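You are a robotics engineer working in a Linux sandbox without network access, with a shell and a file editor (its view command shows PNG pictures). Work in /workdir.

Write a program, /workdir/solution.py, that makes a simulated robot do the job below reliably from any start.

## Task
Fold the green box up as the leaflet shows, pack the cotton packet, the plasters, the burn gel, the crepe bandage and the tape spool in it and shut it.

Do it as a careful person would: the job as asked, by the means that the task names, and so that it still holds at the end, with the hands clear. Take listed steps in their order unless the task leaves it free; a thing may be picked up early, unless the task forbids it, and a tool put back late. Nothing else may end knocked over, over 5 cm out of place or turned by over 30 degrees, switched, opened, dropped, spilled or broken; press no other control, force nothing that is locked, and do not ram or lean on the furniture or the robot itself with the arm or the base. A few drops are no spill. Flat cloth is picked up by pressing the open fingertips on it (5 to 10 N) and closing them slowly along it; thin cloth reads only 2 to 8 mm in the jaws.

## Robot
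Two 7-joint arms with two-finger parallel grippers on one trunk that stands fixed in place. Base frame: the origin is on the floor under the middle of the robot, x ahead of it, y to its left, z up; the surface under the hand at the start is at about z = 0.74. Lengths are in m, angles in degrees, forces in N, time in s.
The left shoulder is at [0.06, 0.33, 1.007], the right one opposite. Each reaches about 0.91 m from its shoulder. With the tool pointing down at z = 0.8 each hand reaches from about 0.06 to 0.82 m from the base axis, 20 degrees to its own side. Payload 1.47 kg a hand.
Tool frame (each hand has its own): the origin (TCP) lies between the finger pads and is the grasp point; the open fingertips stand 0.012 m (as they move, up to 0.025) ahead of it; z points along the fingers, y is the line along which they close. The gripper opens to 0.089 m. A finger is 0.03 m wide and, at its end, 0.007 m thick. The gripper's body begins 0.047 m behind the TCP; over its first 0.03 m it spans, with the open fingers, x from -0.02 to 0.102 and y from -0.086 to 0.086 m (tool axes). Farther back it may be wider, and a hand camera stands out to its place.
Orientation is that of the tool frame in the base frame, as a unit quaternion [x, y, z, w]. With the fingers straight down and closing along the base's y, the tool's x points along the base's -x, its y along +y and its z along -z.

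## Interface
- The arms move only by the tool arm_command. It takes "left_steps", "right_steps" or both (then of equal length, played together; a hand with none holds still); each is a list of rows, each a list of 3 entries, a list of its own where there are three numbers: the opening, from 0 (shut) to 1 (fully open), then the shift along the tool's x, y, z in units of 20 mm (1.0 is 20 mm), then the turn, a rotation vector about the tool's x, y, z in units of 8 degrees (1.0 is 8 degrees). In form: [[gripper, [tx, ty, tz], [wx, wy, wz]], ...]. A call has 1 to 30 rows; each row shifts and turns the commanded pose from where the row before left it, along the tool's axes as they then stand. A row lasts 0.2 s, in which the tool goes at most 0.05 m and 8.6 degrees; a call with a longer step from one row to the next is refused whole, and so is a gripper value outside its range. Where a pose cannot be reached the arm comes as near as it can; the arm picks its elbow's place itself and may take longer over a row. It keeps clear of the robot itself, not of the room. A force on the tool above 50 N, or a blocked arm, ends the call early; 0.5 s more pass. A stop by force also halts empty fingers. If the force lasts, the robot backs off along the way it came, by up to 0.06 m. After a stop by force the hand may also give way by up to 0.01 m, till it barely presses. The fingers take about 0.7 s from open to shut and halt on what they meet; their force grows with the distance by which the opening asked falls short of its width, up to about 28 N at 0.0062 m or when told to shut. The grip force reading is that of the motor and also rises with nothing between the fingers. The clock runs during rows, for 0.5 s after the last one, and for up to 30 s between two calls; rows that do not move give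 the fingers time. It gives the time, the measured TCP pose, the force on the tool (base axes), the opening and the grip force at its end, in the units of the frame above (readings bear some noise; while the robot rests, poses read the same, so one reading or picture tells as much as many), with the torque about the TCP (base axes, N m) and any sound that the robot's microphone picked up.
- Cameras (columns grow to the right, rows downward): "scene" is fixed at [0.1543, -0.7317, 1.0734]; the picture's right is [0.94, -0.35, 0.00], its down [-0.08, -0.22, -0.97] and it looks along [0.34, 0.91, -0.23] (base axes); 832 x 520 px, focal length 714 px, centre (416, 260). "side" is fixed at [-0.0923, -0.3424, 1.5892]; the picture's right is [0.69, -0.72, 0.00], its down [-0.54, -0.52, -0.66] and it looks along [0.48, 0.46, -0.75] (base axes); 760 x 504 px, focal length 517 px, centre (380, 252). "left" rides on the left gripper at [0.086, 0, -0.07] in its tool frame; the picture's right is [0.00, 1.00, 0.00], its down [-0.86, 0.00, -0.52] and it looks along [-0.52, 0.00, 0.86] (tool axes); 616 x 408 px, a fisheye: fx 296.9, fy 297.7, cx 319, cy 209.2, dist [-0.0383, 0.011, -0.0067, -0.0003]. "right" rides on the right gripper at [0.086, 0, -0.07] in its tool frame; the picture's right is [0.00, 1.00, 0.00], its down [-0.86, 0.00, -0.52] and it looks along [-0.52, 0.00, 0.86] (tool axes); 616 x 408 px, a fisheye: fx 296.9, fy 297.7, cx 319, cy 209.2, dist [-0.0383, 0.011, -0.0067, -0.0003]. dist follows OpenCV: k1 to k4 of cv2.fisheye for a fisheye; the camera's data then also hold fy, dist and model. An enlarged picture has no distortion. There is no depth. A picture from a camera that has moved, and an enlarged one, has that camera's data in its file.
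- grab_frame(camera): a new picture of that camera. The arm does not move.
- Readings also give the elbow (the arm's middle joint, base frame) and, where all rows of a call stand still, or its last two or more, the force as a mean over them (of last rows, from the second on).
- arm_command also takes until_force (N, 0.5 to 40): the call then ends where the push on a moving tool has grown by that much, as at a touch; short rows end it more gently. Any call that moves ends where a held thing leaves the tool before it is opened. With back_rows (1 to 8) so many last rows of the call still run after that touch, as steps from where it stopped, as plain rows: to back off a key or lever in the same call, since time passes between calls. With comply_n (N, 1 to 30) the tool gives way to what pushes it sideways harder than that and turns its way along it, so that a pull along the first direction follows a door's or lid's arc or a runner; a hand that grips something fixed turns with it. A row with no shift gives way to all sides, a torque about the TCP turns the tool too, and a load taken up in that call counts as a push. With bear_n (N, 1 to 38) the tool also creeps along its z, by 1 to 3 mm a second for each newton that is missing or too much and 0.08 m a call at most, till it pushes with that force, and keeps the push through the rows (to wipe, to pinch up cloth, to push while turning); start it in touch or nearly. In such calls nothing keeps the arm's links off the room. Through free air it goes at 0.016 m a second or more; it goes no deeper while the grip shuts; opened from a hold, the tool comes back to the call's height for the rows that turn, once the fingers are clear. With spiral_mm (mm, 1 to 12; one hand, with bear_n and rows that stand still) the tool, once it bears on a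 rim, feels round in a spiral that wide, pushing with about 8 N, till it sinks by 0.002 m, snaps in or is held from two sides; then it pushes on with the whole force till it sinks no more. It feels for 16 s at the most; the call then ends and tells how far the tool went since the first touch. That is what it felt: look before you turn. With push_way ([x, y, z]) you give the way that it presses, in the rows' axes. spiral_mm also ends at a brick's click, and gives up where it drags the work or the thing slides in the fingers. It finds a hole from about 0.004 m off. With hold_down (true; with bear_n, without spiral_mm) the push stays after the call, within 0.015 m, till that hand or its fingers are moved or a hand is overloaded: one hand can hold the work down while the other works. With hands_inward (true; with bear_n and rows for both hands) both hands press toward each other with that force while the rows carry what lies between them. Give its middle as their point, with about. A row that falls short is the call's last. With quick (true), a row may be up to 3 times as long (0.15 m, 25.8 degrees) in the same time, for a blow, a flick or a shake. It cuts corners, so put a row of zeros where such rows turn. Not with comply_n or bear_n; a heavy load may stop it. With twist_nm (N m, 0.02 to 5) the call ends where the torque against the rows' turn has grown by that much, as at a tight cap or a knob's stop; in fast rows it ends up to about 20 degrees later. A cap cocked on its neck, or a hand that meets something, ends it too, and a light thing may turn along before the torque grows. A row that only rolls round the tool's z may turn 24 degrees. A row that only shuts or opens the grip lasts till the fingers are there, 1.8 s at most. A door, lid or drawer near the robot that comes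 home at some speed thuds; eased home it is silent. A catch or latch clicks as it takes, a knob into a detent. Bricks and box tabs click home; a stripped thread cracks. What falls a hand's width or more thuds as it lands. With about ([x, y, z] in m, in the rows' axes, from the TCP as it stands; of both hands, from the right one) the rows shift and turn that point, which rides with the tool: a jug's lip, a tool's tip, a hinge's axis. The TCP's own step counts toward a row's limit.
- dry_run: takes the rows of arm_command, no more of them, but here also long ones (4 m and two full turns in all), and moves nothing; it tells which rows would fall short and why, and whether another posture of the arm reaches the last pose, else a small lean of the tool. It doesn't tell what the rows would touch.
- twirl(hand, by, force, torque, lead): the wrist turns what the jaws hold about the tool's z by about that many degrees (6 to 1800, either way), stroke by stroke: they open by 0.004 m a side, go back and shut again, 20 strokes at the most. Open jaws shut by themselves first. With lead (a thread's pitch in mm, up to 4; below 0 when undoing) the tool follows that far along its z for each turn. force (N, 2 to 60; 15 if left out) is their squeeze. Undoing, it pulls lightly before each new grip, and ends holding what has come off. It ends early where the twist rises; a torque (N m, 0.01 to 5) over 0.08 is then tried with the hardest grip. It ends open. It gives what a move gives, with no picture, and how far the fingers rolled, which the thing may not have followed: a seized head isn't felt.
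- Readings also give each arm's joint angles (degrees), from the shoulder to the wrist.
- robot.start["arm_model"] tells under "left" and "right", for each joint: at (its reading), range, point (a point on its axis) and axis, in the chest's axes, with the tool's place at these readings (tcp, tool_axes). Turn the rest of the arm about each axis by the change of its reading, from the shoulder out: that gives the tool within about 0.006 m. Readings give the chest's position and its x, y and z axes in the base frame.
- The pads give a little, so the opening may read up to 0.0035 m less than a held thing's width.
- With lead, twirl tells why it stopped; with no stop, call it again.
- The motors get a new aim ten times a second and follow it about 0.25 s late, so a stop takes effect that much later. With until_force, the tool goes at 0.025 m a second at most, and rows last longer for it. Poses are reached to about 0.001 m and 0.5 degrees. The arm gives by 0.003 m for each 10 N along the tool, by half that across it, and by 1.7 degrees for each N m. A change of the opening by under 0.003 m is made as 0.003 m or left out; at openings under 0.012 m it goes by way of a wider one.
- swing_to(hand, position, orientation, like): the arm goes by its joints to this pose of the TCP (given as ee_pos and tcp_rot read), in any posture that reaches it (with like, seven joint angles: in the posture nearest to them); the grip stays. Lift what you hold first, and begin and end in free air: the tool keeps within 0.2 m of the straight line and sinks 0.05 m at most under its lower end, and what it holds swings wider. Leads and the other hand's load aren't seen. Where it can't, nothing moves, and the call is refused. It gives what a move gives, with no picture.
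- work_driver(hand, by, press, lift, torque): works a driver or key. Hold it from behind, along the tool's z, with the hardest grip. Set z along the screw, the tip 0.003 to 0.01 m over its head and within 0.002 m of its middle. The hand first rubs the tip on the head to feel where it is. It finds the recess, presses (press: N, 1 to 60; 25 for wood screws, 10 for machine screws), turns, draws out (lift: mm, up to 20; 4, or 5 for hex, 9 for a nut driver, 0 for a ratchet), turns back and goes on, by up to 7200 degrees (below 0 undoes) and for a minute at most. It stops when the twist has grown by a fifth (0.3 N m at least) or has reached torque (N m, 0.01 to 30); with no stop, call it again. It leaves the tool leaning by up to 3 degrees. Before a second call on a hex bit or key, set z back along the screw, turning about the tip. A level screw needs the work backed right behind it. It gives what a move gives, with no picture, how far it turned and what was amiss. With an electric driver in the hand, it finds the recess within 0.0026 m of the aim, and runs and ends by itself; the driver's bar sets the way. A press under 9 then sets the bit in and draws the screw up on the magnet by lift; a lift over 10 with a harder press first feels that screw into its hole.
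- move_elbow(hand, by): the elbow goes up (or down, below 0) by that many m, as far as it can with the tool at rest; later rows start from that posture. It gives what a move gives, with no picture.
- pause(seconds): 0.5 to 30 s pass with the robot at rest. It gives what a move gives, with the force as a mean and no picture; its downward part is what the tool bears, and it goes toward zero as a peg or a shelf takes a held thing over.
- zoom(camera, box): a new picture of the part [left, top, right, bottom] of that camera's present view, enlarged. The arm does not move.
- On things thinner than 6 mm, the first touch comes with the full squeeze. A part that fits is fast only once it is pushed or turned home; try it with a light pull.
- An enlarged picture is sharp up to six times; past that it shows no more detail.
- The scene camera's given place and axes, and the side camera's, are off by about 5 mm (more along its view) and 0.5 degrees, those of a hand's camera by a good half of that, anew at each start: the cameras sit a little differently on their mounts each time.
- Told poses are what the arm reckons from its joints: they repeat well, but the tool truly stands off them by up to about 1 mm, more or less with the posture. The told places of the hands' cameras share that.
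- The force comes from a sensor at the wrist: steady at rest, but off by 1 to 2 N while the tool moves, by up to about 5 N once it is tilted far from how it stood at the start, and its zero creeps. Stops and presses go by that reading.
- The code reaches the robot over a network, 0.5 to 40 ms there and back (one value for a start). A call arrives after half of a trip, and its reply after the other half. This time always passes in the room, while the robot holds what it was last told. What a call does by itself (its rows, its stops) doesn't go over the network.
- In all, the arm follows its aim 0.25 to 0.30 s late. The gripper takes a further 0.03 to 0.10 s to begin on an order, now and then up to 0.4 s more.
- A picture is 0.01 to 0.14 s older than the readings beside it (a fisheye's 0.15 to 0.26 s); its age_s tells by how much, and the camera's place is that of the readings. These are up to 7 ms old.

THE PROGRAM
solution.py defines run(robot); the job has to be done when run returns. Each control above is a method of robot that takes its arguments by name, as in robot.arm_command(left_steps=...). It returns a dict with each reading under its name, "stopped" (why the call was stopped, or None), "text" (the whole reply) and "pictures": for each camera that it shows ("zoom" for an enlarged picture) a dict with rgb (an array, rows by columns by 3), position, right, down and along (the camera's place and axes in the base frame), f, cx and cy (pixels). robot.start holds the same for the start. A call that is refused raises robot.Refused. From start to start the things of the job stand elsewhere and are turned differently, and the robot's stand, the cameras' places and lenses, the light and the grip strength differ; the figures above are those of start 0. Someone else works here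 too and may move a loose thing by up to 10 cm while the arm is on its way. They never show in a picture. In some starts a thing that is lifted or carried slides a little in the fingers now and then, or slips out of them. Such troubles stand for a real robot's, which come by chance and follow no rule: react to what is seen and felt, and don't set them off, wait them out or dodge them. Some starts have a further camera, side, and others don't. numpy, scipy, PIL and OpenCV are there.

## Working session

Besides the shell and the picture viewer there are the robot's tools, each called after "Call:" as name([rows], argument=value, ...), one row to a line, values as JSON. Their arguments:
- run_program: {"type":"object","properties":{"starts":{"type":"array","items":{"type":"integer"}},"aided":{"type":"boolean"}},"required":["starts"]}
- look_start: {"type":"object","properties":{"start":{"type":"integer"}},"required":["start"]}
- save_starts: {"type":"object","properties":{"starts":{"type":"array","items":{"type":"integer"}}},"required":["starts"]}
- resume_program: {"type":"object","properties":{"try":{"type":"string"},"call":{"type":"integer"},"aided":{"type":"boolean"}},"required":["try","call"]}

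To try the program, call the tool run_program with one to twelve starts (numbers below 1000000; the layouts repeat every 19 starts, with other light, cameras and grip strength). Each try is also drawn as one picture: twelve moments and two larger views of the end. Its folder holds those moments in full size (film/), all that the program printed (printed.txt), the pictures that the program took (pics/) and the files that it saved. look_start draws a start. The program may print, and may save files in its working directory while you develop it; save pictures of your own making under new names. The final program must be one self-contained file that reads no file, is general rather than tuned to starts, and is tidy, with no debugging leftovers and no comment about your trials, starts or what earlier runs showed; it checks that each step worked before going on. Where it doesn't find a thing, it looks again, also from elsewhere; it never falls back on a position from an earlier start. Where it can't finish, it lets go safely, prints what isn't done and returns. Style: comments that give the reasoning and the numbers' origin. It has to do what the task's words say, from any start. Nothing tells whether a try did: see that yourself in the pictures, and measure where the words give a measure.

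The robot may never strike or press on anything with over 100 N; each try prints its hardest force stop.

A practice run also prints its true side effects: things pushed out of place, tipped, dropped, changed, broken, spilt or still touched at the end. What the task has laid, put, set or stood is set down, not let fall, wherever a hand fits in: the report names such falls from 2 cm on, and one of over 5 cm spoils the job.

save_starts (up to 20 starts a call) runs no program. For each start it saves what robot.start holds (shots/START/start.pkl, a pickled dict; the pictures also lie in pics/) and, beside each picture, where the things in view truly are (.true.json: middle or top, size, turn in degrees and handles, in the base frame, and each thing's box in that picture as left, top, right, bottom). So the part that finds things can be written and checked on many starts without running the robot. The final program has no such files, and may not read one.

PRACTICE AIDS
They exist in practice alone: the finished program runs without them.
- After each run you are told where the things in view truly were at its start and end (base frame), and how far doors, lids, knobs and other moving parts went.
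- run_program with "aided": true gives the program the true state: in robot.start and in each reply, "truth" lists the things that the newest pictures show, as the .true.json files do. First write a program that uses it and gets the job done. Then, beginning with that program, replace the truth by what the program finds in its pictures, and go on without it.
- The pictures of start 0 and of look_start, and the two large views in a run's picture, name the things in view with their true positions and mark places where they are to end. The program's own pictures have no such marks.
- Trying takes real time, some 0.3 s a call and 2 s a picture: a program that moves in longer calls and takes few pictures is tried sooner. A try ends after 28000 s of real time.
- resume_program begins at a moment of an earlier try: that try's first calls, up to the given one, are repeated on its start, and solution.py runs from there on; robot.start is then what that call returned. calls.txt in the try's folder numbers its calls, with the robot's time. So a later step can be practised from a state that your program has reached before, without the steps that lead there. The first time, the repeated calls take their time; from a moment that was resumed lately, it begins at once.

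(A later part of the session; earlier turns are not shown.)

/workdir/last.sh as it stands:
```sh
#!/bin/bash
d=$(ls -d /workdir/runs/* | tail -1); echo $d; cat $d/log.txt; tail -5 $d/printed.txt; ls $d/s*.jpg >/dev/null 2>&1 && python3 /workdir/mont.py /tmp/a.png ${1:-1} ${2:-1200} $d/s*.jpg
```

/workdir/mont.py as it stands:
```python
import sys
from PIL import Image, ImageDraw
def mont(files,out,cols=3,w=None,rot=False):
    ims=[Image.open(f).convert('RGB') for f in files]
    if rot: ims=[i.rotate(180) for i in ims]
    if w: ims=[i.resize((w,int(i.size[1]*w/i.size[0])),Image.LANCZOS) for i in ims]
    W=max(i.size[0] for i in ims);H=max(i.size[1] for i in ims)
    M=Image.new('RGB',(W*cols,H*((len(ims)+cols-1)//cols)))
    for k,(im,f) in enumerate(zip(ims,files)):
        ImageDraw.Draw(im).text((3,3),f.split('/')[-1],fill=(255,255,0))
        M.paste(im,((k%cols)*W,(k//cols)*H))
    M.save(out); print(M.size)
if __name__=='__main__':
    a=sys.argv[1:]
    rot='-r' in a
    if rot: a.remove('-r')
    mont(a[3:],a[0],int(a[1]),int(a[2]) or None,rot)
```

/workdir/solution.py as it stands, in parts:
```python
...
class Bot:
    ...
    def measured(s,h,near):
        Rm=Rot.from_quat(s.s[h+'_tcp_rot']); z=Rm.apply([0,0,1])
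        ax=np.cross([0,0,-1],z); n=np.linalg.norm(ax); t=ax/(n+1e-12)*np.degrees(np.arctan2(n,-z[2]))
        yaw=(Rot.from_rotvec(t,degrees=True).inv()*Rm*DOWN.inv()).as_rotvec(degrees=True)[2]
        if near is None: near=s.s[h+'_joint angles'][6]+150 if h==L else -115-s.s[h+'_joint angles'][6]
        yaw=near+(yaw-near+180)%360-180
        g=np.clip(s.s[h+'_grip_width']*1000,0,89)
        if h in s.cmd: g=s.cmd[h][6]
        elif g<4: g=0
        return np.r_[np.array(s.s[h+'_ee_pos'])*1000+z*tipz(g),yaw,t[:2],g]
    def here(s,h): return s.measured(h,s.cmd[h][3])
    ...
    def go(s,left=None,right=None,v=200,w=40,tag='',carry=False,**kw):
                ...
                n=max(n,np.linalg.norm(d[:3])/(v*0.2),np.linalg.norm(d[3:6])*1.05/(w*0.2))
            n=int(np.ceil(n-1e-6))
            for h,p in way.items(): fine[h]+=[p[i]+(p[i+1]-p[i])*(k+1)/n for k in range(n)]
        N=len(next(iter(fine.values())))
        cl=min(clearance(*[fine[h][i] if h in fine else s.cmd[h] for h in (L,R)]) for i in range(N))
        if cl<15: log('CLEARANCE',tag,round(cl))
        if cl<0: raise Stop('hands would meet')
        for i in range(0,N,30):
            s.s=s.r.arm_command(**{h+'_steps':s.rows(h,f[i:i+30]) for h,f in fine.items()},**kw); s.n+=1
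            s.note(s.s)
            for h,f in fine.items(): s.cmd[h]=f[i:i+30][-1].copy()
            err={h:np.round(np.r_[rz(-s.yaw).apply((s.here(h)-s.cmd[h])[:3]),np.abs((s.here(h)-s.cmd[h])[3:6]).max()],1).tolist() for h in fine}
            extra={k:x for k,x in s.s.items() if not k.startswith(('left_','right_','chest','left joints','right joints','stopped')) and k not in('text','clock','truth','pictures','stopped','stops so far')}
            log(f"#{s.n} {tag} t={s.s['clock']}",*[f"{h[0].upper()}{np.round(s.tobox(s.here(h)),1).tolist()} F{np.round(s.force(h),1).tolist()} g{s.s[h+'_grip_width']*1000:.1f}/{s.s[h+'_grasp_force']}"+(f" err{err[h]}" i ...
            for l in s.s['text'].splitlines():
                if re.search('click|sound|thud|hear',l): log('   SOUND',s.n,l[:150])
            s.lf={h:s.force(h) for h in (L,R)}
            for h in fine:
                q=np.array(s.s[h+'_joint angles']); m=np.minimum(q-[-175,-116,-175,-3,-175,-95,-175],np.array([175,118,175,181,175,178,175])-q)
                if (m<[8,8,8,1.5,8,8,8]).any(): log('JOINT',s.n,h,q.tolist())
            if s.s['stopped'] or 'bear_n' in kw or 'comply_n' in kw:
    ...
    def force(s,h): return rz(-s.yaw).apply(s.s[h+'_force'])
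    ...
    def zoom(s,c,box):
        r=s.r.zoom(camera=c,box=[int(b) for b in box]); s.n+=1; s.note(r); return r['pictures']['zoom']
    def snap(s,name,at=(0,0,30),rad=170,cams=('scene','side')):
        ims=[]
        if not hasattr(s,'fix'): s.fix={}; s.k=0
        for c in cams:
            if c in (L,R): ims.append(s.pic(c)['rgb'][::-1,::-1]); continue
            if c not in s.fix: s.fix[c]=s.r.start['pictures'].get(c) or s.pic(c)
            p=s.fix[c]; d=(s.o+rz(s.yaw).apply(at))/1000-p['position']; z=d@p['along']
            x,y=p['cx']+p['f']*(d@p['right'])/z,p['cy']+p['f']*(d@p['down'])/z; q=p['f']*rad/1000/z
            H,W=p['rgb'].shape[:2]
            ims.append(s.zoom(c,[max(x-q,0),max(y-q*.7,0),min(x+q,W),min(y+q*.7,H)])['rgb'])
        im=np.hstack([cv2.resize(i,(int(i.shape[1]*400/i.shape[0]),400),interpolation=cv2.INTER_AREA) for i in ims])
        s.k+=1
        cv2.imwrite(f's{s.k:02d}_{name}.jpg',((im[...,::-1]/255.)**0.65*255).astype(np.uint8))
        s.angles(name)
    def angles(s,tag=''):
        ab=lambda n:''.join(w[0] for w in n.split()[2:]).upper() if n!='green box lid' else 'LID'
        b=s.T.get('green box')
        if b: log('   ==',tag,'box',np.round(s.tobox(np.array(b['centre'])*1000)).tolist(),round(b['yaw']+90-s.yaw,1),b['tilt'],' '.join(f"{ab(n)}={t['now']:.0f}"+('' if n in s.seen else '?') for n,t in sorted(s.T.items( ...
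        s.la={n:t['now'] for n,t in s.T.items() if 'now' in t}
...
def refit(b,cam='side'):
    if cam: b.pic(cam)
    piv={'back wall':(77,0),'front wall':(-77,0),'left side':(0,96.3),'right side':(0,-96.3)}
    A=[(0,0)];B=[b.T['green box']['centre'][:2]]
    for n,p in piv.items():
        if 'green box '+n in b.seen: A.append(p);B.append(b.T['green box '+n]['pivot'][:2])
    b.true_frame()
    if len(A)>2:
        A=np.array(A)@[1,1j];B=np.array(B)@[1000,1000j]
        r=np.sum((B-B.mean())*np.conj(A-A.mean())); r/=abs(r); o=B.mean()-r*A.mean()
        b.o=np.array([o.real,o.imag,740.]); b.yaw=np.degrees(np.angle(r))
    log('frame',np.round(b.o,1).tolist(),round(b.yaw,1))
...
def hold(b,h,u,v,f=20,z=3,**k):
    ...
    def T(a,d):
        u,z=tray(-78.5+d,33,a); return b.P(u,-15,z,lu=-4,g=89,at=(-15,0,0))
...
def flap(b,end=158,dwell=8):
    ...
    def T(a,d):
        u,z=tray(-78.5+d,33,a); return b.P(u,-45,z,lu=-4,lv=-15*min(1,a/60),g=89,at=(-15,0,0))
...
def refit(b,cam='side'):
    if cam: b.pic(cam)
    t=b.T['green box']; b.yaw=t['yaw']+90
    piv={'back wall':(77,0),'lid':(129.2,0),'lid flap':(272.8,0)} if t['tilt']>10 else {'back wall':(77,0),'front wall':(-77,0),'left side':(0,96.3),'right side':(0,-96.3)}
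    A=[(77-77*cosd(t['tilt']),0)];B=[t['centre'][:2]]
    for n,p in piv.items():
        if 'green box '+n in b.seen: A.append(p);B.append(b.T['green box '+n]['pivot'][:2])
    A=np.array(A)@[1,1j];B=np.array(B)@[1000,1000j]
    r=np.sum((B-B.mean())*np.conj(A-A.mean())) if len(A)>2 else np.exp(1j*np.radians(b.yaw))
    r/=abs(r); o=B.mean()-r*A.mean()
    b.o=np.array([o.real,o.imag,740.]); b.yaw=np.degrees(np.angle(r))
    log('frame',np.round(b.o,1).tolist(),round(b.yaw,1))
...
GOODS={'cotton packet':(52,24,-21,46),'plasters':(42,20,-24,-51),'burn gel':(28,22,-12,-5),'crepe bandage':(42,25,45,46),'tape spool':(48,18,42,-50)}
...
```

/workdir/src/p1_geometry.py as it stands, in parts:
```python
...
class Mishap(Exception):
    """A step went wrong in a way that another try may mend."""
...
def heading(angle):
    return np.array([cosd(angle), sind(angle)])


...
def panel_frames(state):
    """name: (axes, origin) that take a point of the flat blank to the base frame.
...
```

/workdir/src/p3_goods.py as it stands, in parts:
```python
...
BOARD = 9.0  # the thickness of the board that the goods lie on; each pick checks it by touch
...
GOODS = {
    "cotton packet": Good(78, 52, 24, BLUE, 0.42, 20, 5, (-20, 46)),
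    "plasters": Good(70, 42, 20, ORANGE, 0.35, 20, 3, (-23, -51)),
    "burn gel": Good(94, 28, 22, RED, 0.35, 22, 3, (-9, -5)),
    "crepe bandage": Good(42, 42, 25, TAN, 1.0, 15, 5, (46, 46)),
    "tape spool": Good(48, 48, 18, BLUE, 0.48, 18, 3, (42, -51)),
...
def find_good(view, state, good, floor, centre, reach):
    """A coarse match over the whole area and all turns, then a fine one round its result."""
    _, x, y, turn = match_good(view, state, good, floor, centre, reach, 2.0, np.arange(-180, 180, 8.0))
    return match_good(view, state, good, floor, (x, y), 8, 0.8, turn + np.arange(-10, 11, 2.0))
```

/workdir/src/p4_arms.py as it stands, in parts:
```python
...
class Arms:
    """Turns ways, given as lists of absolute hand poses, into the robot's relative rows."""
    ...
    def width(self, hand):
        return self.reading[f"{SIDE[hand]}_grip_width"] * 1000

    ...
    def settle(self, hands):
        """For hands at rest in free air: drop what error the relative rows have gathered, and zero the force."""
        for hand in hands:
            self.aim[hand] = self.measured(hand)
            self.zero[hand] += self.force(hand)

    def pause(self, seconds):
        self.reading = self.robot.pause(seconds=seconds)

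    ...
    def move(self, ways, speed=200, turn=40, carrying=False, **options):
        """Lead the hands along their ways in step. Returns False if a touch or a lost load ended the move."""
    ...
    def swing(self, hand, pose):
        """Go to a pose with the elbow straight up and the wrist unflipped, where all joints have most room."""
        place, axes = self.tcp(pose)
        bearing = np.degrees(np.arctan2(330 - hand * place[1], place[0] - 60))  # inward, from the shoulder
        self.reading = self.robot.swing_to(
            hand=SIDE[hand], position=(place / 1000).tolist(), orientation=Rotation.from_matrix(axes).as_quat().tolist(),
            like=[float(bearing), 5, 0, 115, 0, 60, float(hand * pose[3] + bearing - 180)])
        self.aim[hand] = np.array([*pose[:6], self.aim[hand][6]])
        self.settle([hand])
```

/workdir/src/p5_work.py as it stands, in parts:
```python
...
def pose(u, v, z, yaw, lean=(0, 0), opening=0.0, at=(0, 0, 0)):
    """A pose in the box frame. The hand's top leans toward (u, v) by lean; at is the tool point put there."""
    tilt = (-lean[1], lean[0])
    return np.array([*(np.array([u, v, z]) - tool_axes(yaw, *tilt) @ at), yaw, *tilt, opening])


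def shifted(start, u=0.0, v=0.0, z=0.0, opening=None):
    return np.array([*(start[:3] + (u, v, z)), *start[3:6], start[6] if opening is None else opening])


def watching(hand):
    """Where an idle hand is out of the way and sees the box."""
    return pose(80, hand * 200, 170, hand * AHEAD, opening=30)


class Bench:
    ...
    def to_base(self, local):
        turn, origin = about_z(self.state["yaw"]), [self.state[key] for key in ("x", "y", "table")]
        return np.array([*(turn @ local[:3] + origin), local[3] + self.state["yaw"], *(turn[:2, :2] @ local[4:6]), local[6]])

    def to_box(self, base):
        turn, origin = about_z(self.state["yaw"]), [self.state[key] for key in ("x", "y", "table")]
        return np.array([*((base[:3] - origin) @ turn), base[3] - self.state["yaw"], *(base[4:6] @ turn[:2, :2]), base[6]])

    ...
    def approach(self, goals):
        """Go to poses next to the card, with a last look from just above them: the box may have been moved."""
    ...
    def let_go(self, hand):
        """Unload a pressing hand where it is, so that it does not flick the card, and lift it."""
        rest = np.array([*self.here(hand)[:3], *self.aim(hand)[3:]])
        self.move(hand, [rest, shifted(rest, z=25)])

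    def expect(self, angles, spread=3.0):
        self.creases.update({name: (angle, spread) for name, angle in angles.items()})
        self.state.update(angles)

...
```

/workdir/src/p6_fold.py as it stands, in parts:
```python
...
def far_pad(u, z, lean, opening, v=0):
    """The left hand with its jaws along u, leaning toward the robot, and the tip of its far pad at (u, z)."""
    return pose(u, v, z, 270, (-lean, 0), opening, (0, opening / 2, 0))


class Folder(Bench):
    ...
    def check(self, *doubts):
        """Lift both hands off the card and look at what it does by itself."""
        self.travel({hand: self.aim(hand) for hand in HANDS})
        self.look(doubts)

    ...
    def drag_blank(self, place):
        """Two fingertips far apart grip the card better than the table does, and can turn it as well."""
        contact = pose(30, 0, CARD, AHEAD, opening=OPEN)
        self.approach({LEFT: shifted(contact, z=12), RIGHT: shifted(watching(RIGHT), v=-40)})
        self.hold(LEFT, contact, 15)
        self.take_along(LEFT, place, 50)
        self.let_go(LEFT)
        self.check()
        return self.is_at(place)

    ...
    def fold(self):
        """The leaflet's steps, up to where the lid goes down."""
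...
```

```bash
cd /workdir/src && sed -i 's/Good(78, 52, 24, BLUE, 0.42, 20,/Good(78, 52, 24, BLUE, 0.42, 22,/; s/TAN, 1.0, 15,/TAN, 1.0, 21,/' p3_goods.py && cat > p7_pack.py <<'EOF'
# ---------------------------------------------------------------------------------------------------------------
# Packing and shutting

FOUND = 0.55  # a good in plain view scores 0.7 or more, anything else 0.4 at most
GRIP_DEPTH = 12.0  # how far the tips reach down a good's flanks: deeper, the knuckles would meet the walls


def lid_point(slope, distance, above=CARD / 2):
    """(u, z) of a point of the lid, that far from its crease, when the lid points at slope (180 is shut).

    Pushed from behind, lid and back wall rise nearly as one till the wall stands.
    """
    wall = min(slope, np.interp(slope, [41, 105], [41, 90]))
    return np.array([HALF_DEPTH, CARD / 2]) + WALL * heading(wall) + distance * heading(slope) + above * heading(slope - 90)


class Packer(Folder):
    def right_view(self):
        self.arms.pause(0.5)
        return self.arms.view(RIGHT)

    def search_good(self, name):
        """Look for a good from several places, beginning over the right half of the table."""
        for x, y, z, yaw in ((450, -110, 200, -180), (400, -120, 200, -100), (400, 60, 220, -180), (420, -260, 220, -180)):
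            self.arms.travel({RIGHT: np.array([x, y, self.state["table"] + z, yaw, 0, 0, OPEN])}, self.state["table"] + 110)
            score, *place = find_good(self.right_view(), self.state, GOODS[name], BOARD, (420, y), 260)
            if score > FOUND:
                return place
        raise Mishap("it is nowhere to be seen")

    def pick(self, name):
        """Take a good across its width. Returns the height of the tips over its foot."""
        good, table = GOODS[name], self.state["table"]
        x, y, turn = self.search_good(name)
        for _ in range(4):
            yaw = -120 if good.length == good.width else (turn + 210) % 180 - 210
            self.arms.travel({RIGHT: np.array([x, y, table + 100, yaw, 0, 0, OPEN])}, table + 100)
            view = self.right_view()
            self.arms.settle([RIGHT])
            score, x, y, turn = find_good(view, self.state, good, BOARD, (x, y), 130)
            if score < FOUND:
                raise Mishap("it is no longer where it was")
            if np.hypot(*(self.arms.aim[RIGHT][:2] - (x, y))) < 10:
                break
        yaw = yaw if good.length == good.width else yaw + (turn - yaw + 90) % 180 - 90

        def over(z, opening):
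            return np.array([x, y, table + z, yaw, 0, 0, opening])

        # Feel for what it stands on. A touch well above the board is a finger on the good itself.
        wide = good.width + 26
        self.arms.move({RIGHT: [over(70, wide), over(BOARD + good.height + 8, wide)]}, speed=100)
        self.arms.move({RIGHT: over(-3, wide)}, speed=25, until_force=3)
        floor = self.arms.measured(RIGHT)[2] - table
        if floor > BOARD + 6:
            raise Mishap("a finger came down on something")
        tips = floor + good.height - GRIP_DEPTH
        self.arms.move({RIGHT: [over(tips, good.width + extra) for extra in (26, 16, 8, 2, -good.give, -good.give, -good.give)]})
        return good.height - GRIP_DEPTH

    def pack(self, name):
        good = GOODS[name]
        reach, grip = self.pick(name), good.width - good.give
        over_wall = WALL + CARD + 10 + reach
        lifted = shifted(self.aim(RIGHT), z=over_wall - self.aim(RIGHT)[2])
        above = pose(*good.slot, over_wall, -AHEAD, opening=grip)
        if not self.move(RIGHT, [lifted, pose(-10, -140, over_wall, -AHEAD, opening=grip), above], speed=150, carrying=True):
            raise Mishap("it slipped out of the fingers")
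        held = find_good(self.right_view(), self.state, good, over_wall - reach, self.arms.aim[RIGHT][:2], 30)
        print("held", name, np.round(held, 2), np.round(self.arms.measured(RIGHT)[:2], 1))
        self.move(RIGHT, pose(*good.slot, CARD + reach + 30, -AHEAD, opening=grip), speed=100, carrying=True)
        self.move(RIGHT, pose(*good.slot, CARD + reach - 4, -AHEAD, opening=grip), speed=20, carrying=True, until_force=3)
        self.move(RIGHT, shifted(self.aim(RIGHT), opening=good.width + 4))
        self.move(RIGHT, shifted(self.aim(RIGHT), z=70), speed=100)
        self.move(RIGHT, pose(0, 0, 130, -AHEAD, opening=OPEN))
        score, x, y, turn = find_good(self.right_view(), self.state, good, CARD, (self.state["x"], self.state["y"]), 90)
        print("placed", name, np.round([score, *self.to_box(np.array([x, y, 0, turn, 0, 0, 0]))[[0, 1, 3]]], 2))
        return score > FOUND

    def shut(self):
        """Swing the lid over, pinch its flap inward till it clears the inner wall, and press the lid down."""
        def on_lid(slope, lean, opening, inset, back=0):
            if slope - lean < 90:  # the lid still overhangs, so its far crease bears on the pad
                u, z = lid_point(slope, LID)
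                return pose(u + back, 5, z + 1, 270, (-lean, 0), opening, (0, opening / 2, -inset))
            u, z = lid_point(slope, LID - inset)
            return far_pad(u + back, z + 1, lean, opening, v=5)

        def pinching(slope, flap):
            """One tip on the lid, 40 mm from the flap's crease, the other 29 mm down the flap."""
            tip = lid_point(slope, LID, 0) + 29 * heading(slope + flap) + CARD / 2 * heading(slope + flap - 90)
            across = lid_point(slope, LID - 40) - tip
            return on_lid(slope, np.degrees(np.arctan2(across[1], across[0])), np.linalg.norm(across), 40, 3)

        corner = pose(-85, -82, WALL + CARD, -AHEAD, (-12, -42))  # on the front wall's end, clear of lid and left hand
        start = self.state["back wall"] + self.state["lid"]
        self.approach({LEFT: on_lid(start, -25, 55, 26, 12), RIGHT: shifted(corner, z=24)})
        self.hold(RIGHT, corner, 26)
        self.move(LEFT, [on_lid(slope, np.interp(slope, [60, 110], [-25, -6]), np.interp(slope, [45, 70], [55, 80]), 26)
                         for slope in np.linspace(start, 150, 15)], speed=80)
        self.move(LEFT, on_lid(150, -8, 80, 40, 3), speed=30)
        # The flap's edge passes behind the wall from 99 degrees on; the pinch loses about 7 degrees by slip.
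        self.move(LEFT, [pinching(*w) for w in ((150, 50), (150, 75), (150, 92), (150, 109), (158, 109), (165, 109))], speed=30, turn=20)
        self.move(LEFT, [on_lid(167, 20, 62, 40), on_lid(172, 0, 80, 40, -1), on_lid(180.5, 0, 80, 40, -3)], speed=50)
        self.arms.pause(5)
        self.let_go(LEFT)
        self.let_go(RIGHT)
        self.expect({"back wall": 88, "lid": 92, "flap": 88})
        self.check([{"lid": a, "flap": 60} for a in range(40, 86, 5)])
        return self.state["back wall"] + self.state["lid"] > 177

    def work(self):
        self.find_blank()
        self.fold()
        self.travel({LEFT: pose(0, 240, 170, OUTWARD, opening=OPEN)})
        for name in GOODS:
            self.insist(f"packing the {name}", self.pack, name)
        self.insist("shutting the lid", self.shut)
        self.travel({hand: watching(hand) for hand in HANDS})


def run(robot):
    packer = Packer(robot)
    try:
        packer.work()
        print("The box is folded, packed and shut.")
    except (GiveUp, Mishap, robot.Refused) as reason:
        print(f"Stopped: {reason}.")
EOF
cat > /workdir/dev/harness.py <<'EOF'


# ======================= development harness =======================
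import json, time
LOG=open('log.txt','w'); MOVES=open('moves.txt','w'); STEPS=open('steps.txt','w'); LOOKS=open('looks.txt','w')
RESUME=None; STOP_AFTER=None; TRIES=None; SNAP=(); ERR=None
def fmt(*a): return ' '.join(str(np.round(x,1).tolist()) if isinstance(x,(np.ndarray,float,np.floating)) else str(x) for x in a).replace(', ',',').replace('-0.0,','0,').replace('.0,',',').replace('.0]',']')
def log(*a): print(fmt(*a),file=LOG,flush=True); print(fmt(*a),file=MOVES,flush=True)
_print=print
def print(*a,**k):
    _print(*a,**k)
    if 'file' not in k: log('>>',*[str(x)[:200] for x in a])
AB=lambda n:''.join(w[0] for w in n.split()).upper() if ' ' in n else n.upper()
TN=lambda n:'green box '+n.replace('wing','lid wing').replace('flap','lid flap')
def plain(x):
    if isinstance(x,dict): return {k:plain(v) for k,v in x.items()}
    if isinstance(x,(list,tuple)): return type(x)(plain(v) for v in x)
    return x.tolist() if hasattr(x,'tolist') else x
class Spy:
    def __init__(s,r): s.r=r; s.start=r.start; s.Refused=r.Refused; s.n=0; s.T={}; s.seen={}; s.job=None; s.note(r.start); s.low={}; s.moved={}
    def note(s,r):
        for t in r.get('truth',[]):
            o=s.T.get(t['name'])
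            if o and 'centre' in t and 'centre' in o and (t['name'] in GOODS or t['name'] in ('green box','goods board')):
                d=np.subtract(t['centre'],o['centre'])*1000
                if np.abs(d).max()>12: _print(fmt('   moved',t['name'],d,t.get('tilt')),file=MOVES,flush=True)
            s.T[t['name']]=t; s.seen[t['name']]=s.n
    def __getattr__(s,name):
        def call(**k):
            r=getattr(s.r,name)(**k); s.n+=1; s.note(r); j=s.job
            if name in('arm_command','swing_to') and j:
                old=j.arms.reading; j.arms.reading=r; out=[]
                for h in HANDS:
                    q=np.array(r[SIDE[h]+'_joint angles']); m=np.minimum(q-[-175,-116,-175,-3,-175,-95,-175],np.array([175,118,175,181,175,178,175])-q)
                    a=j.arms.aim[h]; j.arms.aim[h]=np.r_[a[:6],k[SIDE[h]+'_steps'][-1][0]*OPEN if SIDE[h]+'_steps' in k else a[6]]
                    if SIDE[h]+'_steps' in k or k.get('hand')==SIDE[h]: out+=[SIDE[h][0].upper(),j.here(h)[:3],'F',j.force(h),f"g{j.arms.width(h):.1f}/{r[SIDE[h]+'_grasp_force']}",'J',q.round().astype(int).tolist()]
                    elif np.abs(j.force(h)).max()>3: out+=['other',j.force(h)]
                    j.arms.aim[h]=a
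                    if (m<[12,12,12,2,12,12,12]).any() and s.low.get(h)!=j.k: s.low[h]=j.k; log('JOINT',s.n,SIDE[h],q.round())
                j.arms.reading=old
                _print(fmt(f'#{s.n}',r['clock'],*out,(r['stopped'] or '')[11:70]),file=MOVES,flush=True)
            if r.get('heard'): log('   heard',s.n,r['heard'])
            return r
        return call
_view=Arms.view
def view(s,hand):
    v=_view(s,hand); v.n=s.robot.n; v.poses={h:s.measured(h) for h in HANDS}; j=s.robot.job
    _print(repr(plain(dict(n=v.n,hand=hand,k=j.k,poses=v.poses,state=j.state,creases=j.creases,eye=v.eye,truth={n:{**t,'age':v.n-s.robot.seen[n]} for n,t in s.robot.T.items()}))),file=LOOKS,flush=True)
    return v
Arms.view=view
_fit=fit; AGREE=[0]
def fit(*a,**k):
    r=_fit(*a,**k); AGREE[0]=r[1]; return r
class Done(Exception): pass
class Dev(Packer):
    k=0
    def report(s,tag):
        r=s.arms.robot; T=r.T; st=s.state; out=[]; fr=panel_frames(st)
        if 'green box' in T and 'centre' in T['green box']:
            E=[fr['floor'][1]-np.array(T['green box']['centre'])*1000] if r.n-r.seen['green box']<4 else []
            for n in ('back wall','front wall','left side','right side')[:1 if st['tipped'] else 4]:
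                if r.n-r.seen.get(TN(n),-9)<4 and 'pivot' in T[TN(n)]: E.append(fr[n][0][:,:2]@PANELS[n][1]+fr[n][1]-np.array(T[TN(n)]['pivot'])*1000)
            if E: out+=['err',np.r_[np.mean(E,0)[:2],st['yaw']-T['green box']['yaw']-90]]
        for n in PANELS:
            t=T.get(TN(n),{}).get('now') if r.n-r.seen.get(TN(n),-9)<4 else None
            if abs(st[n]-s.la.get(n,0))>4 or (t is not None and abs(t-st[n])>4): out.append(f"{AB(n)}={st[n]:.0f}"+(f"({t:.0f})" if t is not None else '')); s.la[n]=st[n]
        log(' ',tag,r.n,np.array([st['x'],st['y'],st['yaw']]).round(),f'q{AGREE[0]:.2f}',*out)
    def look(s,*a,**k):
        try: super().look(*a,**k)
        finally: s.report('look')
        if ERR is not None:
            for key,e in zip(('x','y','yaw'),ERR): s.state[key]+=e
    def find_blank(s):
        if RESUME: return
        super().find_blank(); s.report('blank'); log('  mounts',np.array([s.state[k] for k in MOUNTS]))
    def travel(s,g):
        if not RESUME or s.k>=RESUME['k']: super().travel(g)
    def snap(s,name,cams=('scene','side'),rad=220):
        r=s.arms.robot; ims=[]
        for c in cams:
            try: p=r.start['pictures'].get(c) or r.grab_frame(camera=c)['pictures'][c]
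            except r.Refused: continue
            d=s.to_base(pose(30,0,40,0))[:3]/1000-p['position']; z=d@p['along']
            x,y=p['cx']+p['f']*(d@p['right'])/z,p['cy']+p['f']*(d@p['down'])/z; q=p['f']*rad/1000/z; H,W=p['rgb'].shape[:2]
            i=r.zoom(camera=c,box=[int(b) for b in (max(x-q,0),max(y-q*.7,0),min(x+q,W),min(y+q*.7,H))])['pictures']['zoom']['rgb']
            ims.append(cv2.resize(i,(int(i.shape[1]*400/i.shape[0]),400),interpolation=cv2.INTER_AREA))
        cv2.imwrite(f's{r.n:03d}_{name}.jpg',((np.hstack(ims)[...,::-1]/255.)**0.65*255).astype(np.uint8))
    def insist(s,what,step,*a,**k):
        s.k+=1
        if RESUME and s.k<RESUME['k']: return
        if STOP_AFTER and s.k>STOP_AFTER: raise Done
        extra={n:v for n,v in vars(s).items() if n not in('arms','views','la','k')}
        _print(repr(plain(dict(k=s.k,what=what,n=s.arms.robot.n,aim=s.arms.aim,zero=s.arms.zero,extra=extra))),file=STEPS,flush=True)
        log(s.k,what,'#%d'%s.arms.robot.n,'t%.0f'%s.arms.reading['clock'])
        if TRIES: k['tries']=TRIES
        try: super().insist(what,step,*a,**k)
        except GiveUp: s.snap('fail'); raise
        if s.k in SNAP: s.snap(str(s.k))
_run=run; _Packer=Packer
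def run(robot):
    global Packer
    spy=Spy(robot)
    def make(r):
        j=Dev(r); j.la={}; spy.job=j
        if RESUME:
            vars(j).update(RESUME['extra']); spy.n=RESUME['n']
            j.arms.aim={h:np.array(v) for h,v in RESUME['aim'].items()}; j.arms.zero={h:np.array(v) for h,v in RESUME['zero'].items()}
        return j
    Packer=make; t0=time.time()
    try: _run(spy)
    except Done: pass
    log('end',spy.n,'real %.0f'%(time.time()-t0))
EOF
cat > /workdir/b.py <<'EOF'
"""b.py [run step] [NAME=value ...]: build solution.py with the harness; 'b.py final' builds it without"""
import sys,glob,py_compile
s=''.join(open(f).read() for f in sorted(glob.glob('/workdir/src/p*.py')))
a=[x for x in sys.argv[1:] if '=' not in x]
if a!=['final']:
    s+=open('/workdir/dev/harness.py').read()
    if a:
        d=sorted(glob.glob(f'/workdir/runs/{a[0]}*'))[0]
        r=[x for x in map(eval,open(d+'/steps.txt')) if x['k']==int(a[1])][0]
        s+=f'RESUME={r!r}\n'; print(d,r['what'],'call',r['n'])
    for x in sys.argv[1:]:
        if '=' in x: s+=(open(x[5:]).read() if x.startswith('file=') else x)+'\n'
open('/workdir/solution.py','w').write(s); py_compile.compile('/workdir/solution.py',doraise=True)
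EOF
cd /workdir && python3 b.py TRIES=1
```

```text
(no output)
```

Call:
run_program(starts=[2], aided=true)

```text
start 2: the program ran to its end; ended at 30 s after 29 calls; force stops 0; side effects: none; picture: runs/068_start2/film.png
truly, at the start (base frame, m): green box middle [0.379, 0.145, 0.741], turned -91.0 degrees; cotton packet middle [0.493, -0.08, 0.761], turned -84.0 degrees; green box inside top [0.381, 0.145, 0.743], turned -91.0 degrees; plasters middle [0.408, -0.167, 0.759], turned -98.0 degrees; burn gel middle [0.302, -0.114, 0.76], turned -88.0 degrees; crepe bandage middle [0.49, -0.176, 0.761], turned -92.0 degrees; tape spool middle [0.397, -0.068, 0.758], turned -92.0 degrees; green box back wall middle [0.482, 0.143, 0.741], turned to -0.0 degrees (shut 90.0, open 0.0); goods board middle [0.4, -0.118, 0.744], turned -92.0 degrees; green box right back ear middle [0.479, 0.02, 0.741], turned to 0.0 degrees (shut 90.0, open 0.0); green box left back ear middle [0.484, 0.266, 0.741], turned to 0.0 degrees (shut 90.0, open 0.0); green box right side middle [0.377, 0.022, 0.741], turned to 0.0 degrees (shut 90.0, open 0.0); green box lid middle [0.58, 0.141, 0.741], turned to 0.0 degrees (shut 90.0, open 0.0); green box left side middle [0.381, 0.268, 0.741], turned to 0.0 degrees (shut 90.0, open 0.0); green box front wall middle [0.276, 0.147, 0.741], turned to -0.0 degrees (shut 90.0, open 0.0); green box right lid wing middle [0.582, 0.029, 0.741], turned to 0.0 degrees (shut 90.0, open 0.0)
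truly, at the end (base frame, m): green box middle [0.395, 0.192, 0.742], turned -98.0 degrees; cotton packet middle [0.493, -0.08, 0.761], turned -84.0 degrees; green box inside top [0.396, 0.192, 0.743], turned -98.0 degrees; plasters middle [0.408, -0.167, 0.759], turned -98.0 degrees; burn gel middle [0.302, -0.114, 0.76], turned -88.0 degrees; crepe bandage middle [0.49, -0.176, 0.761], turned -92.0 degrees; tape spool middle [0.397, -0.068, 0.758], turned -92.0 degrees; green box back wall middle [0.497, 0.177, 0.742], turned to -0.0 degrees (shut 90.0, open 0.0); green box left side middle [0.413, 0.314, 0.742], turned to 0.0 degrees (shut 90.0, open 0.0); green box right side middle [0.377, 0.07, 0.742], turned to 0.0 degrees (shut 90.0, open 0.0); green box left back ear middle [0.514, 0.299, 0.742], turned to 0.0 degrees (shut 90.0, open 0.0); green box front wall middle [0.293, 0.207, 0.742], turned to 0.0 degrees (shut 90.0, open 0.0); green box right back ear middle [0.478, 0.055, 0.742], turned to 0.0 degrees (shut 90.0, open 0.0); green box wall top middle [0.263, 0.211, 0.742], turned to 0.0 degrees (shut 90.0, open 0.0); green box lid middle [0.594, 0.163, 0.741], turned to 0.0 degrees (shut 90.0, open 0.0); goods board middle [0.4, -0.118, 0.744], turned -92.0 degrees
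truly, parts that move: green box back wall turns from 90 (shut) to 0 (open) degrees: -0 at the start, -0 to -0 on the way, -0 at the end; green box right back ear turns from 90 (shut) to 0 (open) degrees: 0 at the start, 0 to 0 on the way, 0 at the end; green box left back ear turns from 90 (shut) to 0 (open) degrees: 0 at the start, 0 to 0 on the way, 0 at the end; green box right side turns from 90 (shut) to 0 (open) degrees: 0 at the start, 0 to 0 on the way, 0 at the end; green box lid turns from 90 (shut) to 0 (open) degrees: 0 at the start, 0 to 0 on the way, 0 at the end; green box left side turns from 90 (shut) to 0 (open) degrees: 0 at the start, 0 to 0 on the way, 0 at the end; green box front wall turns from 90 (shut) to 0 (open) degrees: -0 at the start, -0 to -0 on the way, 0 at the end; green box right lid wing turns from 90 (shut) to 0 (open) degrees: 0 at the start, 0 to 0 on the way, 0 at the end
Not right yet: bringing the blank into reach.
Stopped: bringing the blank into reach failed.
```

```bash
cd /workdir && ./last.sh
```

```text
/workdir/runs/068_start2
  blank 13 [379,145,-1] q0.99 err [-0.1,-0.5,-0.3]
  mounts [1.1,0.9,2.5,0,0.3,0.1,4.9,1.7,-0.1,-0.2,-0.3,-0.1]
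1 bringing the blank into reach #13 t15
  look 17 [379,145,-1] q0.98 err [0.1,-0.4,-0.2]
  look 27 [395,192,-9] q0.99 err [-0.1,0,-0.5]
>> Not right yet: bringing the blank into reach.
>> Stopped: bringing the blank into reach failed.
end 29 real 32
Not right yet: bringing the blank into reach.
Stopped: bringing the blank into reach failed.
(1200, 386)
```

```bash
cd /workdir && cat runs/068_start2/moves.txt | cut -c1-200 | sed -n 1,22p; head -4 runs/067_start2/log.txt; sed -i 's/tail -5 $d\/printed.txt;//' last.sh
```

```text
#4 5.1 L [40.5,269.5,219.3] F [0,0.4,-0.8] g88.7/0.2 J [10,-16,-1,133,0,64,9] 
#5 9.2 R [40.4,-10,220.2] F [-0.1,0.2,0] g88.7/0.1 J [43,5,-3,110,0,65,40] 
#6 10.2 L [39.6,270.7,221] F [0.2,-0.4,0.5] g88.7/0.1 J [10,-16,-1,133,0,64,9] R [40,-9.9,220.2] F [0,-0.2,0] g88.7/0.0 J [43,5,-3,110,0,65,40] 
#10 14.2 L [39.6,270.5,189.8] F [-0.2,-0.4,0.9] g88.7/0.0 J [0,-15,8,137,3,58,82] R [40.3,30,189.6] F [0.1,-0.1,0] g88.7/0.0 J [48,11,-5,107,1,61,118] 
  blank 13 [379,145,-1] q0.99 err [-0.1,-0.5,-0.3]
  mounts [1.1,0.9,2.5,0,0.3,0.1,4.9,1.7,-0.1,-0.2,-0.3,-0.1]
1 bringing the blank into reach #13 t15
#14 19.6 L [29.7,0.1,90.4] F [-0.6,-0.5,0.6] g88.7/0.1 J [15,-3,13,142,1,40,26] R [80.2,-240.2,169.2] F [-0.1,-0.2,0] g29.9/0.0 J [37,0,-6,123,0,57,32] 
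  look 17 [379,145,-1] q0.98 err [0.1,-0.4,-0.2]
#18 22.5 L [29.6,-0.5,15.1] F [0.1,-0.3,0.3] g88.7/0.1 J [15,10,12,145,-5,26,30] R [79.6,-240,170.4] F [-0.2,0,-0.3] g29.9/0.2 J [37,0,-6,123,0,57,32] 
#19 23.6 L [30,-0.2,2.9] F [-3.8,1.1,11.1] g89.1/0.7 J [15,12,12,145,-6,24,32] 
#20 24.4 L [30.1,-0.2,2.8] F [-2.6,0.3,13.1] g89.1/0.7 J [15,12,12,145,-6,24,32] 
#21 25.1 L [30,-0.1,2.8] F [-1.2,0.3,14.3] g89.1/0.0 J [15,12,12,145,-6,23,32] 
   moved green box [16,47,0] 0
#22 26.9 L [30.5,-3.9,1.7] F [-0.7,-5.6,14] g90.1/1.9 J [6,12,13,146,-4,23,8] 
#23 27.8 L [30.6,-3.8,26.9] F [0,-0.2,0.2] g88.7/0.1 J [7,7,13,145,-3,28,8] 
#24 29.0 L [29.8,-4.2,90.6] F [0.2,0.1,-0] g88.7/0.0 J [6,-3,14,143,1,40,5] R [125.1,-279.7,170.3] F [-0.1,-0.1,0] g29.9/0.0 J [37,0,-6,123,0,57,32] 
  look 27 [395,192,-9] q0.99 err [-0.1,0,-0.5]
>> Not right yet: bringing the blank into reach.
>> Stopped: bringing the blank into reach failed.
end 29 real 32
hold left 4 [30.4,-0.6,2.7] [-0.5,0.8,14]
frame [397,193.4,740] -8.8
JOINT 8 right [175.6,-46.6,-123.3,118.6,-60.5,26.5,-80.5]
JOINT 9 right [174.7,-51.7,-122.4,117.2,-68.5,28,-76.1]
```

```bash
cd /workdir && cat > ed.py <<'EOF'
"""usage in python: from ed import sub; sub('p6',old,new)"""
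import glob
def sub(part,old,new,count=1):
    f=glob.glob(f'/workdir/src/{part}*.py')[0] if part[0]=='p' else part
    s=open(f).read(); assert s.count(old)>=1,('missing',old[:60]); assert count!=1 or s.count(old)==1,('many',old[:60])
    open(f,'w').write(s.replace(old,new))
def redef(part,name,new):
    """replace a def (method or function) by new text"""
    import re
    f=glob.glob(f'/workdir/src/{part}*.py')[0]; s=open(f).read()
    m=re.search(rf'^( *)def {name}\(.*?\n(?=\n+(?! {{0,}}\n) {{0,4}}\S|\Z)' if re.search(rf'^    def {name}\(',s,re.M) else rf'^()def {name}\(.*?\n(?=\n+\S|\n*\Z)',s,re.M|re.S)
    tail=s[m.end():] or '\n\n'
    open(f,'w').write(s[:m.start()]+new.strip('\n')+'\n'+tail)
EOF
python3 - <<'EOF'
from ed import *
sub('p6','contact = pose(30, 0, CARD, AHEAD, opening=OPEN)','contact = pose(50, 0, CARD, OUTWARD, opening=OPEN)')
sub('p6','self.hold(LEFT, contact, 15)','self.hold(LEFT, contact, 10)')
EOF
python3 b.py TRIES=2
```

```text
(no output)
```

Call:
run_program(starts=[2], aided=true)

```text
start 2: the program ran to its end; ended at 41 s after 43 calls; force stops 0; side effects: none; picture: runs/069_start2/film.png
truly, at the start (base frame, m): green box middle [0.379, 0.145, 0.741], turned -91.0 degrees; cotton packet middle [0.493, -0.08, 0.761], turned -84.0 degrees; green box inside top [0.381, 0.145, 0.743], turned -91.0 degrees; plasters middle [0.408, -0.167, 0.759], turned -98.0 degrees; burn gel middle [0.302, -0.114, 0.76], turned -88.0 degrees; crepe bandage middle [0.49, -0.176, 0.761], turned -92.0 degrees; tape spool middle [0.397, -0.068, 0.758], turned -92.0 degrees; green box back wall middle [0.482, 0.143, 0.741], turned to -0.0 degrees (shut 90.0, open 0.0); goods board middle [0.4, -0.118, 0.744], turned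 -92.0 degrees; green box right back ear middle [0.479, 0.02, 0.741], turned to 0.0 degrees (shut 90.0, open 0.0); green box left back ear middle [0.484, 0.266, 0.741], turned to 0.0 degrees (shut 90.0, open 0.0); green box right side middle [0.377, 0.022, 0.741], turned to 0.0 degrees (shut 90.0, open 0.0); green box lid middle [0.58, 0.141, 0.741], turned to 0.0 degrees (shut 90.0, open 0.0); green box left side middle [0.381, 0.268, 0.741], turned to 0.0 degrees (shut 90.0, open 0.0); green box front wall middle [0.276, 0.147, 0.741], turned to -0.0 degrees (shut 90.0, open 0.0); green box right lid wing middle [0.582, 0.029, 0.741], turned to 0.0 degrees (shut 90.0, open 0.0)
truly, at the end (base frame, m): green box middle [0.398, 0.194, 0.742], turned -98.0 degrees; cotton packet middle [0.493, -0.08, 0.761], turned -84.0 degrees; green box inside top [0.4, 0.194, 0.743], turned -98.0 degrees; plasters middle [0.408, -0.167, 0.759], turned -98.0 degrees; burn gel middle [0.302, -0.114, 0.76], turned -88.0 degrees; crepe bandage middle [0.49, -0.176, 0.761], turned -92.0 degrees; tape spool middle [0.397, -0.068, 0.758], turned -92.0 degrees; green box back wall middle [0.5, 0.18, 0.742], turned to -0.0 degrees (shut 90.0, open 0.0); green box left back ear middle [0.516, 0.302, 0.742], turned to 0.0 degrees (shut 90.0, open 0.0); green box left side middle [0.415, 0.316, 0.742], turned to 0.0 degrees (shut 90.0, open 0.0); green box right back ear middle [0.483, 0.058, 0.742], turned to 0.0 degrees (shut 90.0, open 0.0); green box right side middle [0.381, 0.072, 0.742], turned to 0.0 degrees (shut 90.0, open 0.0); green box lid middle [0.597, 0.167, 0.741], turned to -0.0 degrees (shut 90.0, open 0.0); green box front wall middle [0.296, 0.208, 0.742], turned to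 0.0 degrees (shut 90.0, open 0.0); goods board middle [0.4, -0.118, 0.744], turned -92.0 degrees; green box wall top middle [0.266, 0.212, 0.742], turned to 0.0 degrees (shut 90.0, open 0.0)
truly, parts that move: green box back wall turns from 90 (shut) to 0 (open) degrees: -0 at the start, -0 to -0 on the way, -0 at the end; green box right back ear turns from 90 (shut) to 0 (open) degrees: 0 at the start, 0 to 0 on the way, 0 at the end; green box left back ear turns from 90 (shut) to 0 (open) degrees: 0 at the start, 0 to 0 on the way, 0 at the end; green box right side turns from 90 (shut) to 0 (open) degrees: 0 at the start, 0 to 0 on the way, 0 at the end; green box lid turns from 90 (shut) to 0 (open) degrees: 0 at the start, 0 to 0 on the way, -0 at the end; green box left side turns from 90 (shut) to 0 (open) degrees: 0 at the start, 0 to 0 on the way, 0 at the end; green box front wall turns from 90 (shut) to 0 (open) degrees: -0 at the start, -0 to -0 on the way, 0 at the end; green box right lid wing turns from 90 (shut) to 0 (open) degrees: 0 at the start, 0 to 0 on the way, 0 at the end
Not right yet: bringing the blank into reach.
Not right yet: bringing the blank into reach.
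Stopped: bringing the blank into reach failed.
```

```bash
cd /workdir && ./last.sh
```

```text
/workdir/runs/069_start2
  blank 13 [379,145,-1] q0.99 err [-0.3,-0.5,-0.3]
  mounts [1.1,0.8,2.4,0,0.3,0.2,5.3,1.3,0.1,-0.2,-0.4,-0]
1 bringing the blank into reach #13 t15
  look 17 [380,145,-1] q0.95 err [0.3,-0.7,-0.2]
  look 28 [397,191,-7] q0.99 err [0.4,0,-0.3]
>> Not right yet: bringing the blank into reach.
  look 32 [397,191,-7] q0.98 err [0.3,0.1,-0.3]
  look 41 [399,194,-8] q0.99 err [0.6,-0.2,-0]
>> Not right yet: bringing the blank into reach.
>> Stopped: bringing the blank into reach failed.
end 43 real 42
(1200, 386)
```

```bash
cd /workdir && grep -E "^#(19|2[0-4]|3[4-7])" runs/069_start2/moves.txt | cut -c1-150; for s in 1 3; do head -2 runs/067_start$s/log.txt; done; python3 mont.py /tmp/a.png 2 616 $(ls runs/069_start2/pics/*_left.png | tail -1) $(ls runs/069_start2/pics/*_right.png | tail -1)
```

```text
#19 23.1 L [51.1,-0.5,3] F [-2.7,0.8,8.2] g89.1/0.8 J [9,15,16,140,-10,26,118] 
#20 23.9 L [50.9,-0.5,3] F [-0.6,0.4,8.6] g89.1/0.9 J [9,15,16,140,-10,26,118] 
#21 25.6 L [51.2,-2.3,1.8] F [0.1,-3.7,6.7] g90.1/2.5 J [2,15,17,141,-10,25,99] 
#22 26.6 L [51.3,-2.1,26.6] F [0.8,-0.1,-0.7] g88.7/0.1 J [1,10,18,141,-7,29,96] row 2 (left hand): the held thing left the tool; the comman
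#23 27.3 R [126,-279.8,170.5] F [0.2,0,0] g29.6/0.1 J [37,0,-6,123,0,58,32] 
#24 28.1 L [51.7,-2.1,26.7] F [0.2,-0.1,-0] g88.7/0.0 J [1,10,18,141,-7,29,96] 
#34 35.6 L [50.7,0,3] F [-2.5,1,8.5] g89.1/0.6 J [3,15,17,140,-10,26,106] 
#35 36.4 L [50.7,0,2.9] F [-1.6,0.9,9.3] g89.1/1.1 J [3,15,17,141,-10,26,106] 
#36 37.5 L [51.1,-1.4,2.6] F [-0.2,-2.4,7.5] g89.8/1.1 J [1,14,18,141,-10,25,98] 
#37 38.4 L [51.2,-1.1,27.3] F [-0.2,0.3,-0.1] g88.7/0.1 J [0,10,19,141,-7,29,96] 
hold left 4 [30.3,0,2.6] [-0.2,0.4,13.2]
frame [401.4,200,740] -14.1
hold left 4 [30.6,-0.4,2.1] [-0.4,-0.5,12.6]
#6  t=10.1 L[30.2,-0.4,26.6] F[0.2,0.1,0] g88.9/0.0 stopped in row 1 (left hand): the held thing left the tool 
(1232, 408)
```

View /tmp/a.png

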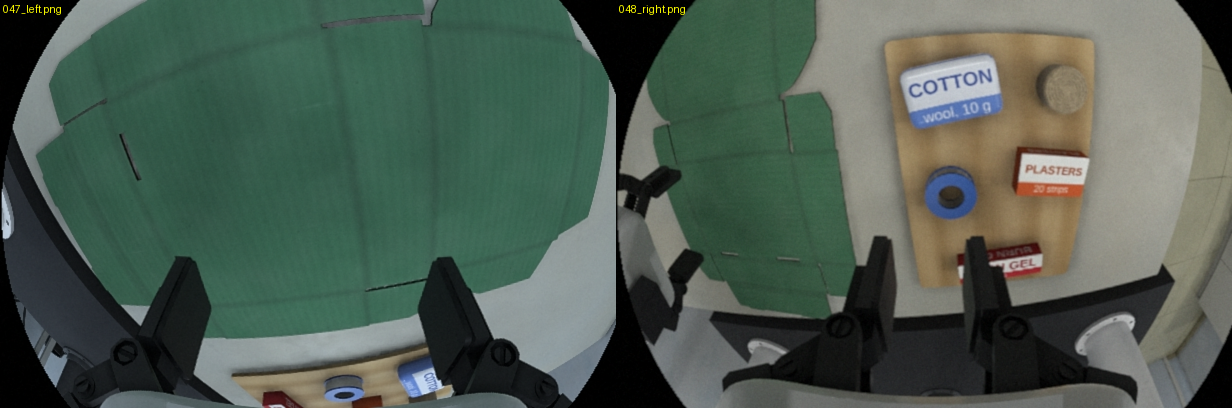

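```bash
cd /workdir && python3 - <<'EOF'
from ed import *
sub('p6','self.hold(LEFT, contact, 10)','self.hold(LEFT, contact, 28)')
EOF
python3 b.py TRIES=2
```

```text
(no output)
```

Call:
run_program(starts=[2], aided=true)

```text
start 2: the program ran to its end; ended at 46 s after 49 calls; force stops 0; side effects: none; picture: runs/070_start2/film.png
truly, at the start (base frame, m): green box middle [0.379, 0.145, 0.741], turned -91.0 degrees; cotton packet middle [0.493, -0.08, 0.761], turned -84.0 degrees; green box inside top [0.381, 0.145, 0.743], turned -91.0 degrees; plasters middle [0.408, -0.167, 0.759], turned -98.0 degrees; burn gel middle [0.302, -0.114, 0.76], turned -88.0 degrees; crepe bandage middle [0.49, -0.176, 0.761], turned -92.0 degrees; tape spool middle [0.397, -0.068, 0.758], turned -92.0 degrees; green box back wall middle [0.482, 0.143, 0.741], turned to -0.0 degrees (shut 90.0, open 0.0); goods board middle [0.4, -0.118, 0.744], turned -92.0 degrees; green box right back ear middle [0.479, 0.02, 0.741], turned to 0.0 degrees (shut 90.0, open 0.0); green box left back ear middle [0.484, 0.266, 0.741], turned to 0.0 degrees (shut 90.0, open 0.0); green box right side middle [0.377, 0.022, 0.741], turned to 0.0 degrees (shut 90.0, open 0.0); green box lid middle [0.58, 0.141, 0.741], turned to 0.0 degrees (shut 90.0, open 0.0); green box left side middle [0.381, 0.268, 0.741], turned to 0.0 degrees (shut 90.0, open 0.0); green box front wall middle [0.276, 0.147, 0.741], turned to -0.0 degrees (shut 90.0, open 0.0); green box right lid wing middle [0.582, 0.029, 0.741], turned to 0.0 degrees (shut 90.0, open 0.0)
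truly, at the end (base frame, m): green box middle [0.395, 0.194, 0.742], turned -97.0 degrees; cotton packet middle [0.493, -0.08, 0.761], turned -84.0 degrees; green box inside top [0.396, 0.194, 0.743], turned -97.0 degrees; plasters middle [0.408, -0.167, 0.759], turned -98.0 degrees; burn gel middle [0.302, -0.114, 0.76], turned -88.0 degrees; crepe bandage middle [0.49, -0.176, 0.761], turned -92.0 degrees; tape spool middle [0.397, -0.068, 0.758], turned -92.0 degrees; green box back wall middle [0.497, 0.182, 0.742], turned to -0.0 degrees (shut 90.0, open 0.0); green box left back ear middle [0.511, 0.304, 0.742], turned to 0.0 degrees (shut 90.0, open 0.0); green box left side middle [0.409, 0.316, 0.742], turned to 0.0 degrees (shut 90.0, open 0.0); green box right back ear middle [0.482, 0.06, 0.742], turned to 0.1 degrees (shut 90.0, open 0.0); green box right side middle [0.38, 0.072, 0.742], turned to 0.0 degrees (shut 90.0, open 0.0); green box lid middle [0.595, 0.17, 0.741], turned to 0.0 degrees (shut 90.0, open 0.0); green box front wall middle [0.292, 0.207, 0.742], turned to 0.0 degrees (shut 90.0, open 0.0); goods board middle [0.4, -0.118, 0.744], turned -92.0 degrees; green box wall top middle [0.263, 0.21, 0.742], turned to -0.0 degrees (shut 90.0, open 0.0)
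truly, parts that move: green box back wall turns from 90 (shut) to 0 (open) degrees: -0 at the start, -0 to -0 on the way, -0 at the end; green box right back ear turns from 90 (shut) to 0 (open) degrees: 0 at the start, 0 to 0.1 on the way, 0.1 at the end; green box left back ear turns from 90 (shut) to 0 (open) degrees: 0 at the start, 0 to 0 on the way, 0 at the end; green box right side turns from 90 (shut) to 0 (open) degrees: 0 at the start, 0 to 0 on the way, 0 at the end; green box lid turns from 90 (shut) to 0 (open) degrees: 0 at the start, 0 to 0 on the way, 0 at the end; green box left side turns from 90 (shut) to 0 (open) degrees: 0 at the start, 0 to 0 on the way, 0 at the end; green box front wall turns from 90 (shut) to 0 (open) degrees: -0 at the start, -0 to -0 on the way, 0 at the end; green box right lid wing turns from 90 (shut) to 0 (open) degrees: 0 at the start, 0 to 0 on the way, 0 at the end
Not right yet: bringing the blank into reach.
Not right yet: bringing the blank into reach.
Stopped: bringing the blank into reach failed.
```

```bash
cd /workdir && ./last.sh
```

```text
/workdir/runs/070_start2
  blank 13 [379,145,-1] q0.99 err [-0.1,-0.6,-0.3]
  mounts [0.9,1.1,2.6,0,0.3,0.1,5.1,1.3,-0.1,-0.2,-0.4,-0]
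1 bringing the blank into reach #13 t15
  look 17 [379,145,-1] q0.97 err [0,-0.7,-0.2]
  look 30 [395,194,-7] q0.98 err [0.4,-0.5,0.1]
>> Not right yet: bringing the blank into reach.
  look 34 [395,193,-7] q0.99 err [0.4,-0.6,0.1]
  look 47 [395,194,-7] q0.98 err [0.5,-0.1,-0]
>> Not right yet: bringing the blank into reach.
>> Stopped: bringing the blank into reach failed.
end 49 real 51
(1200, 386)
```

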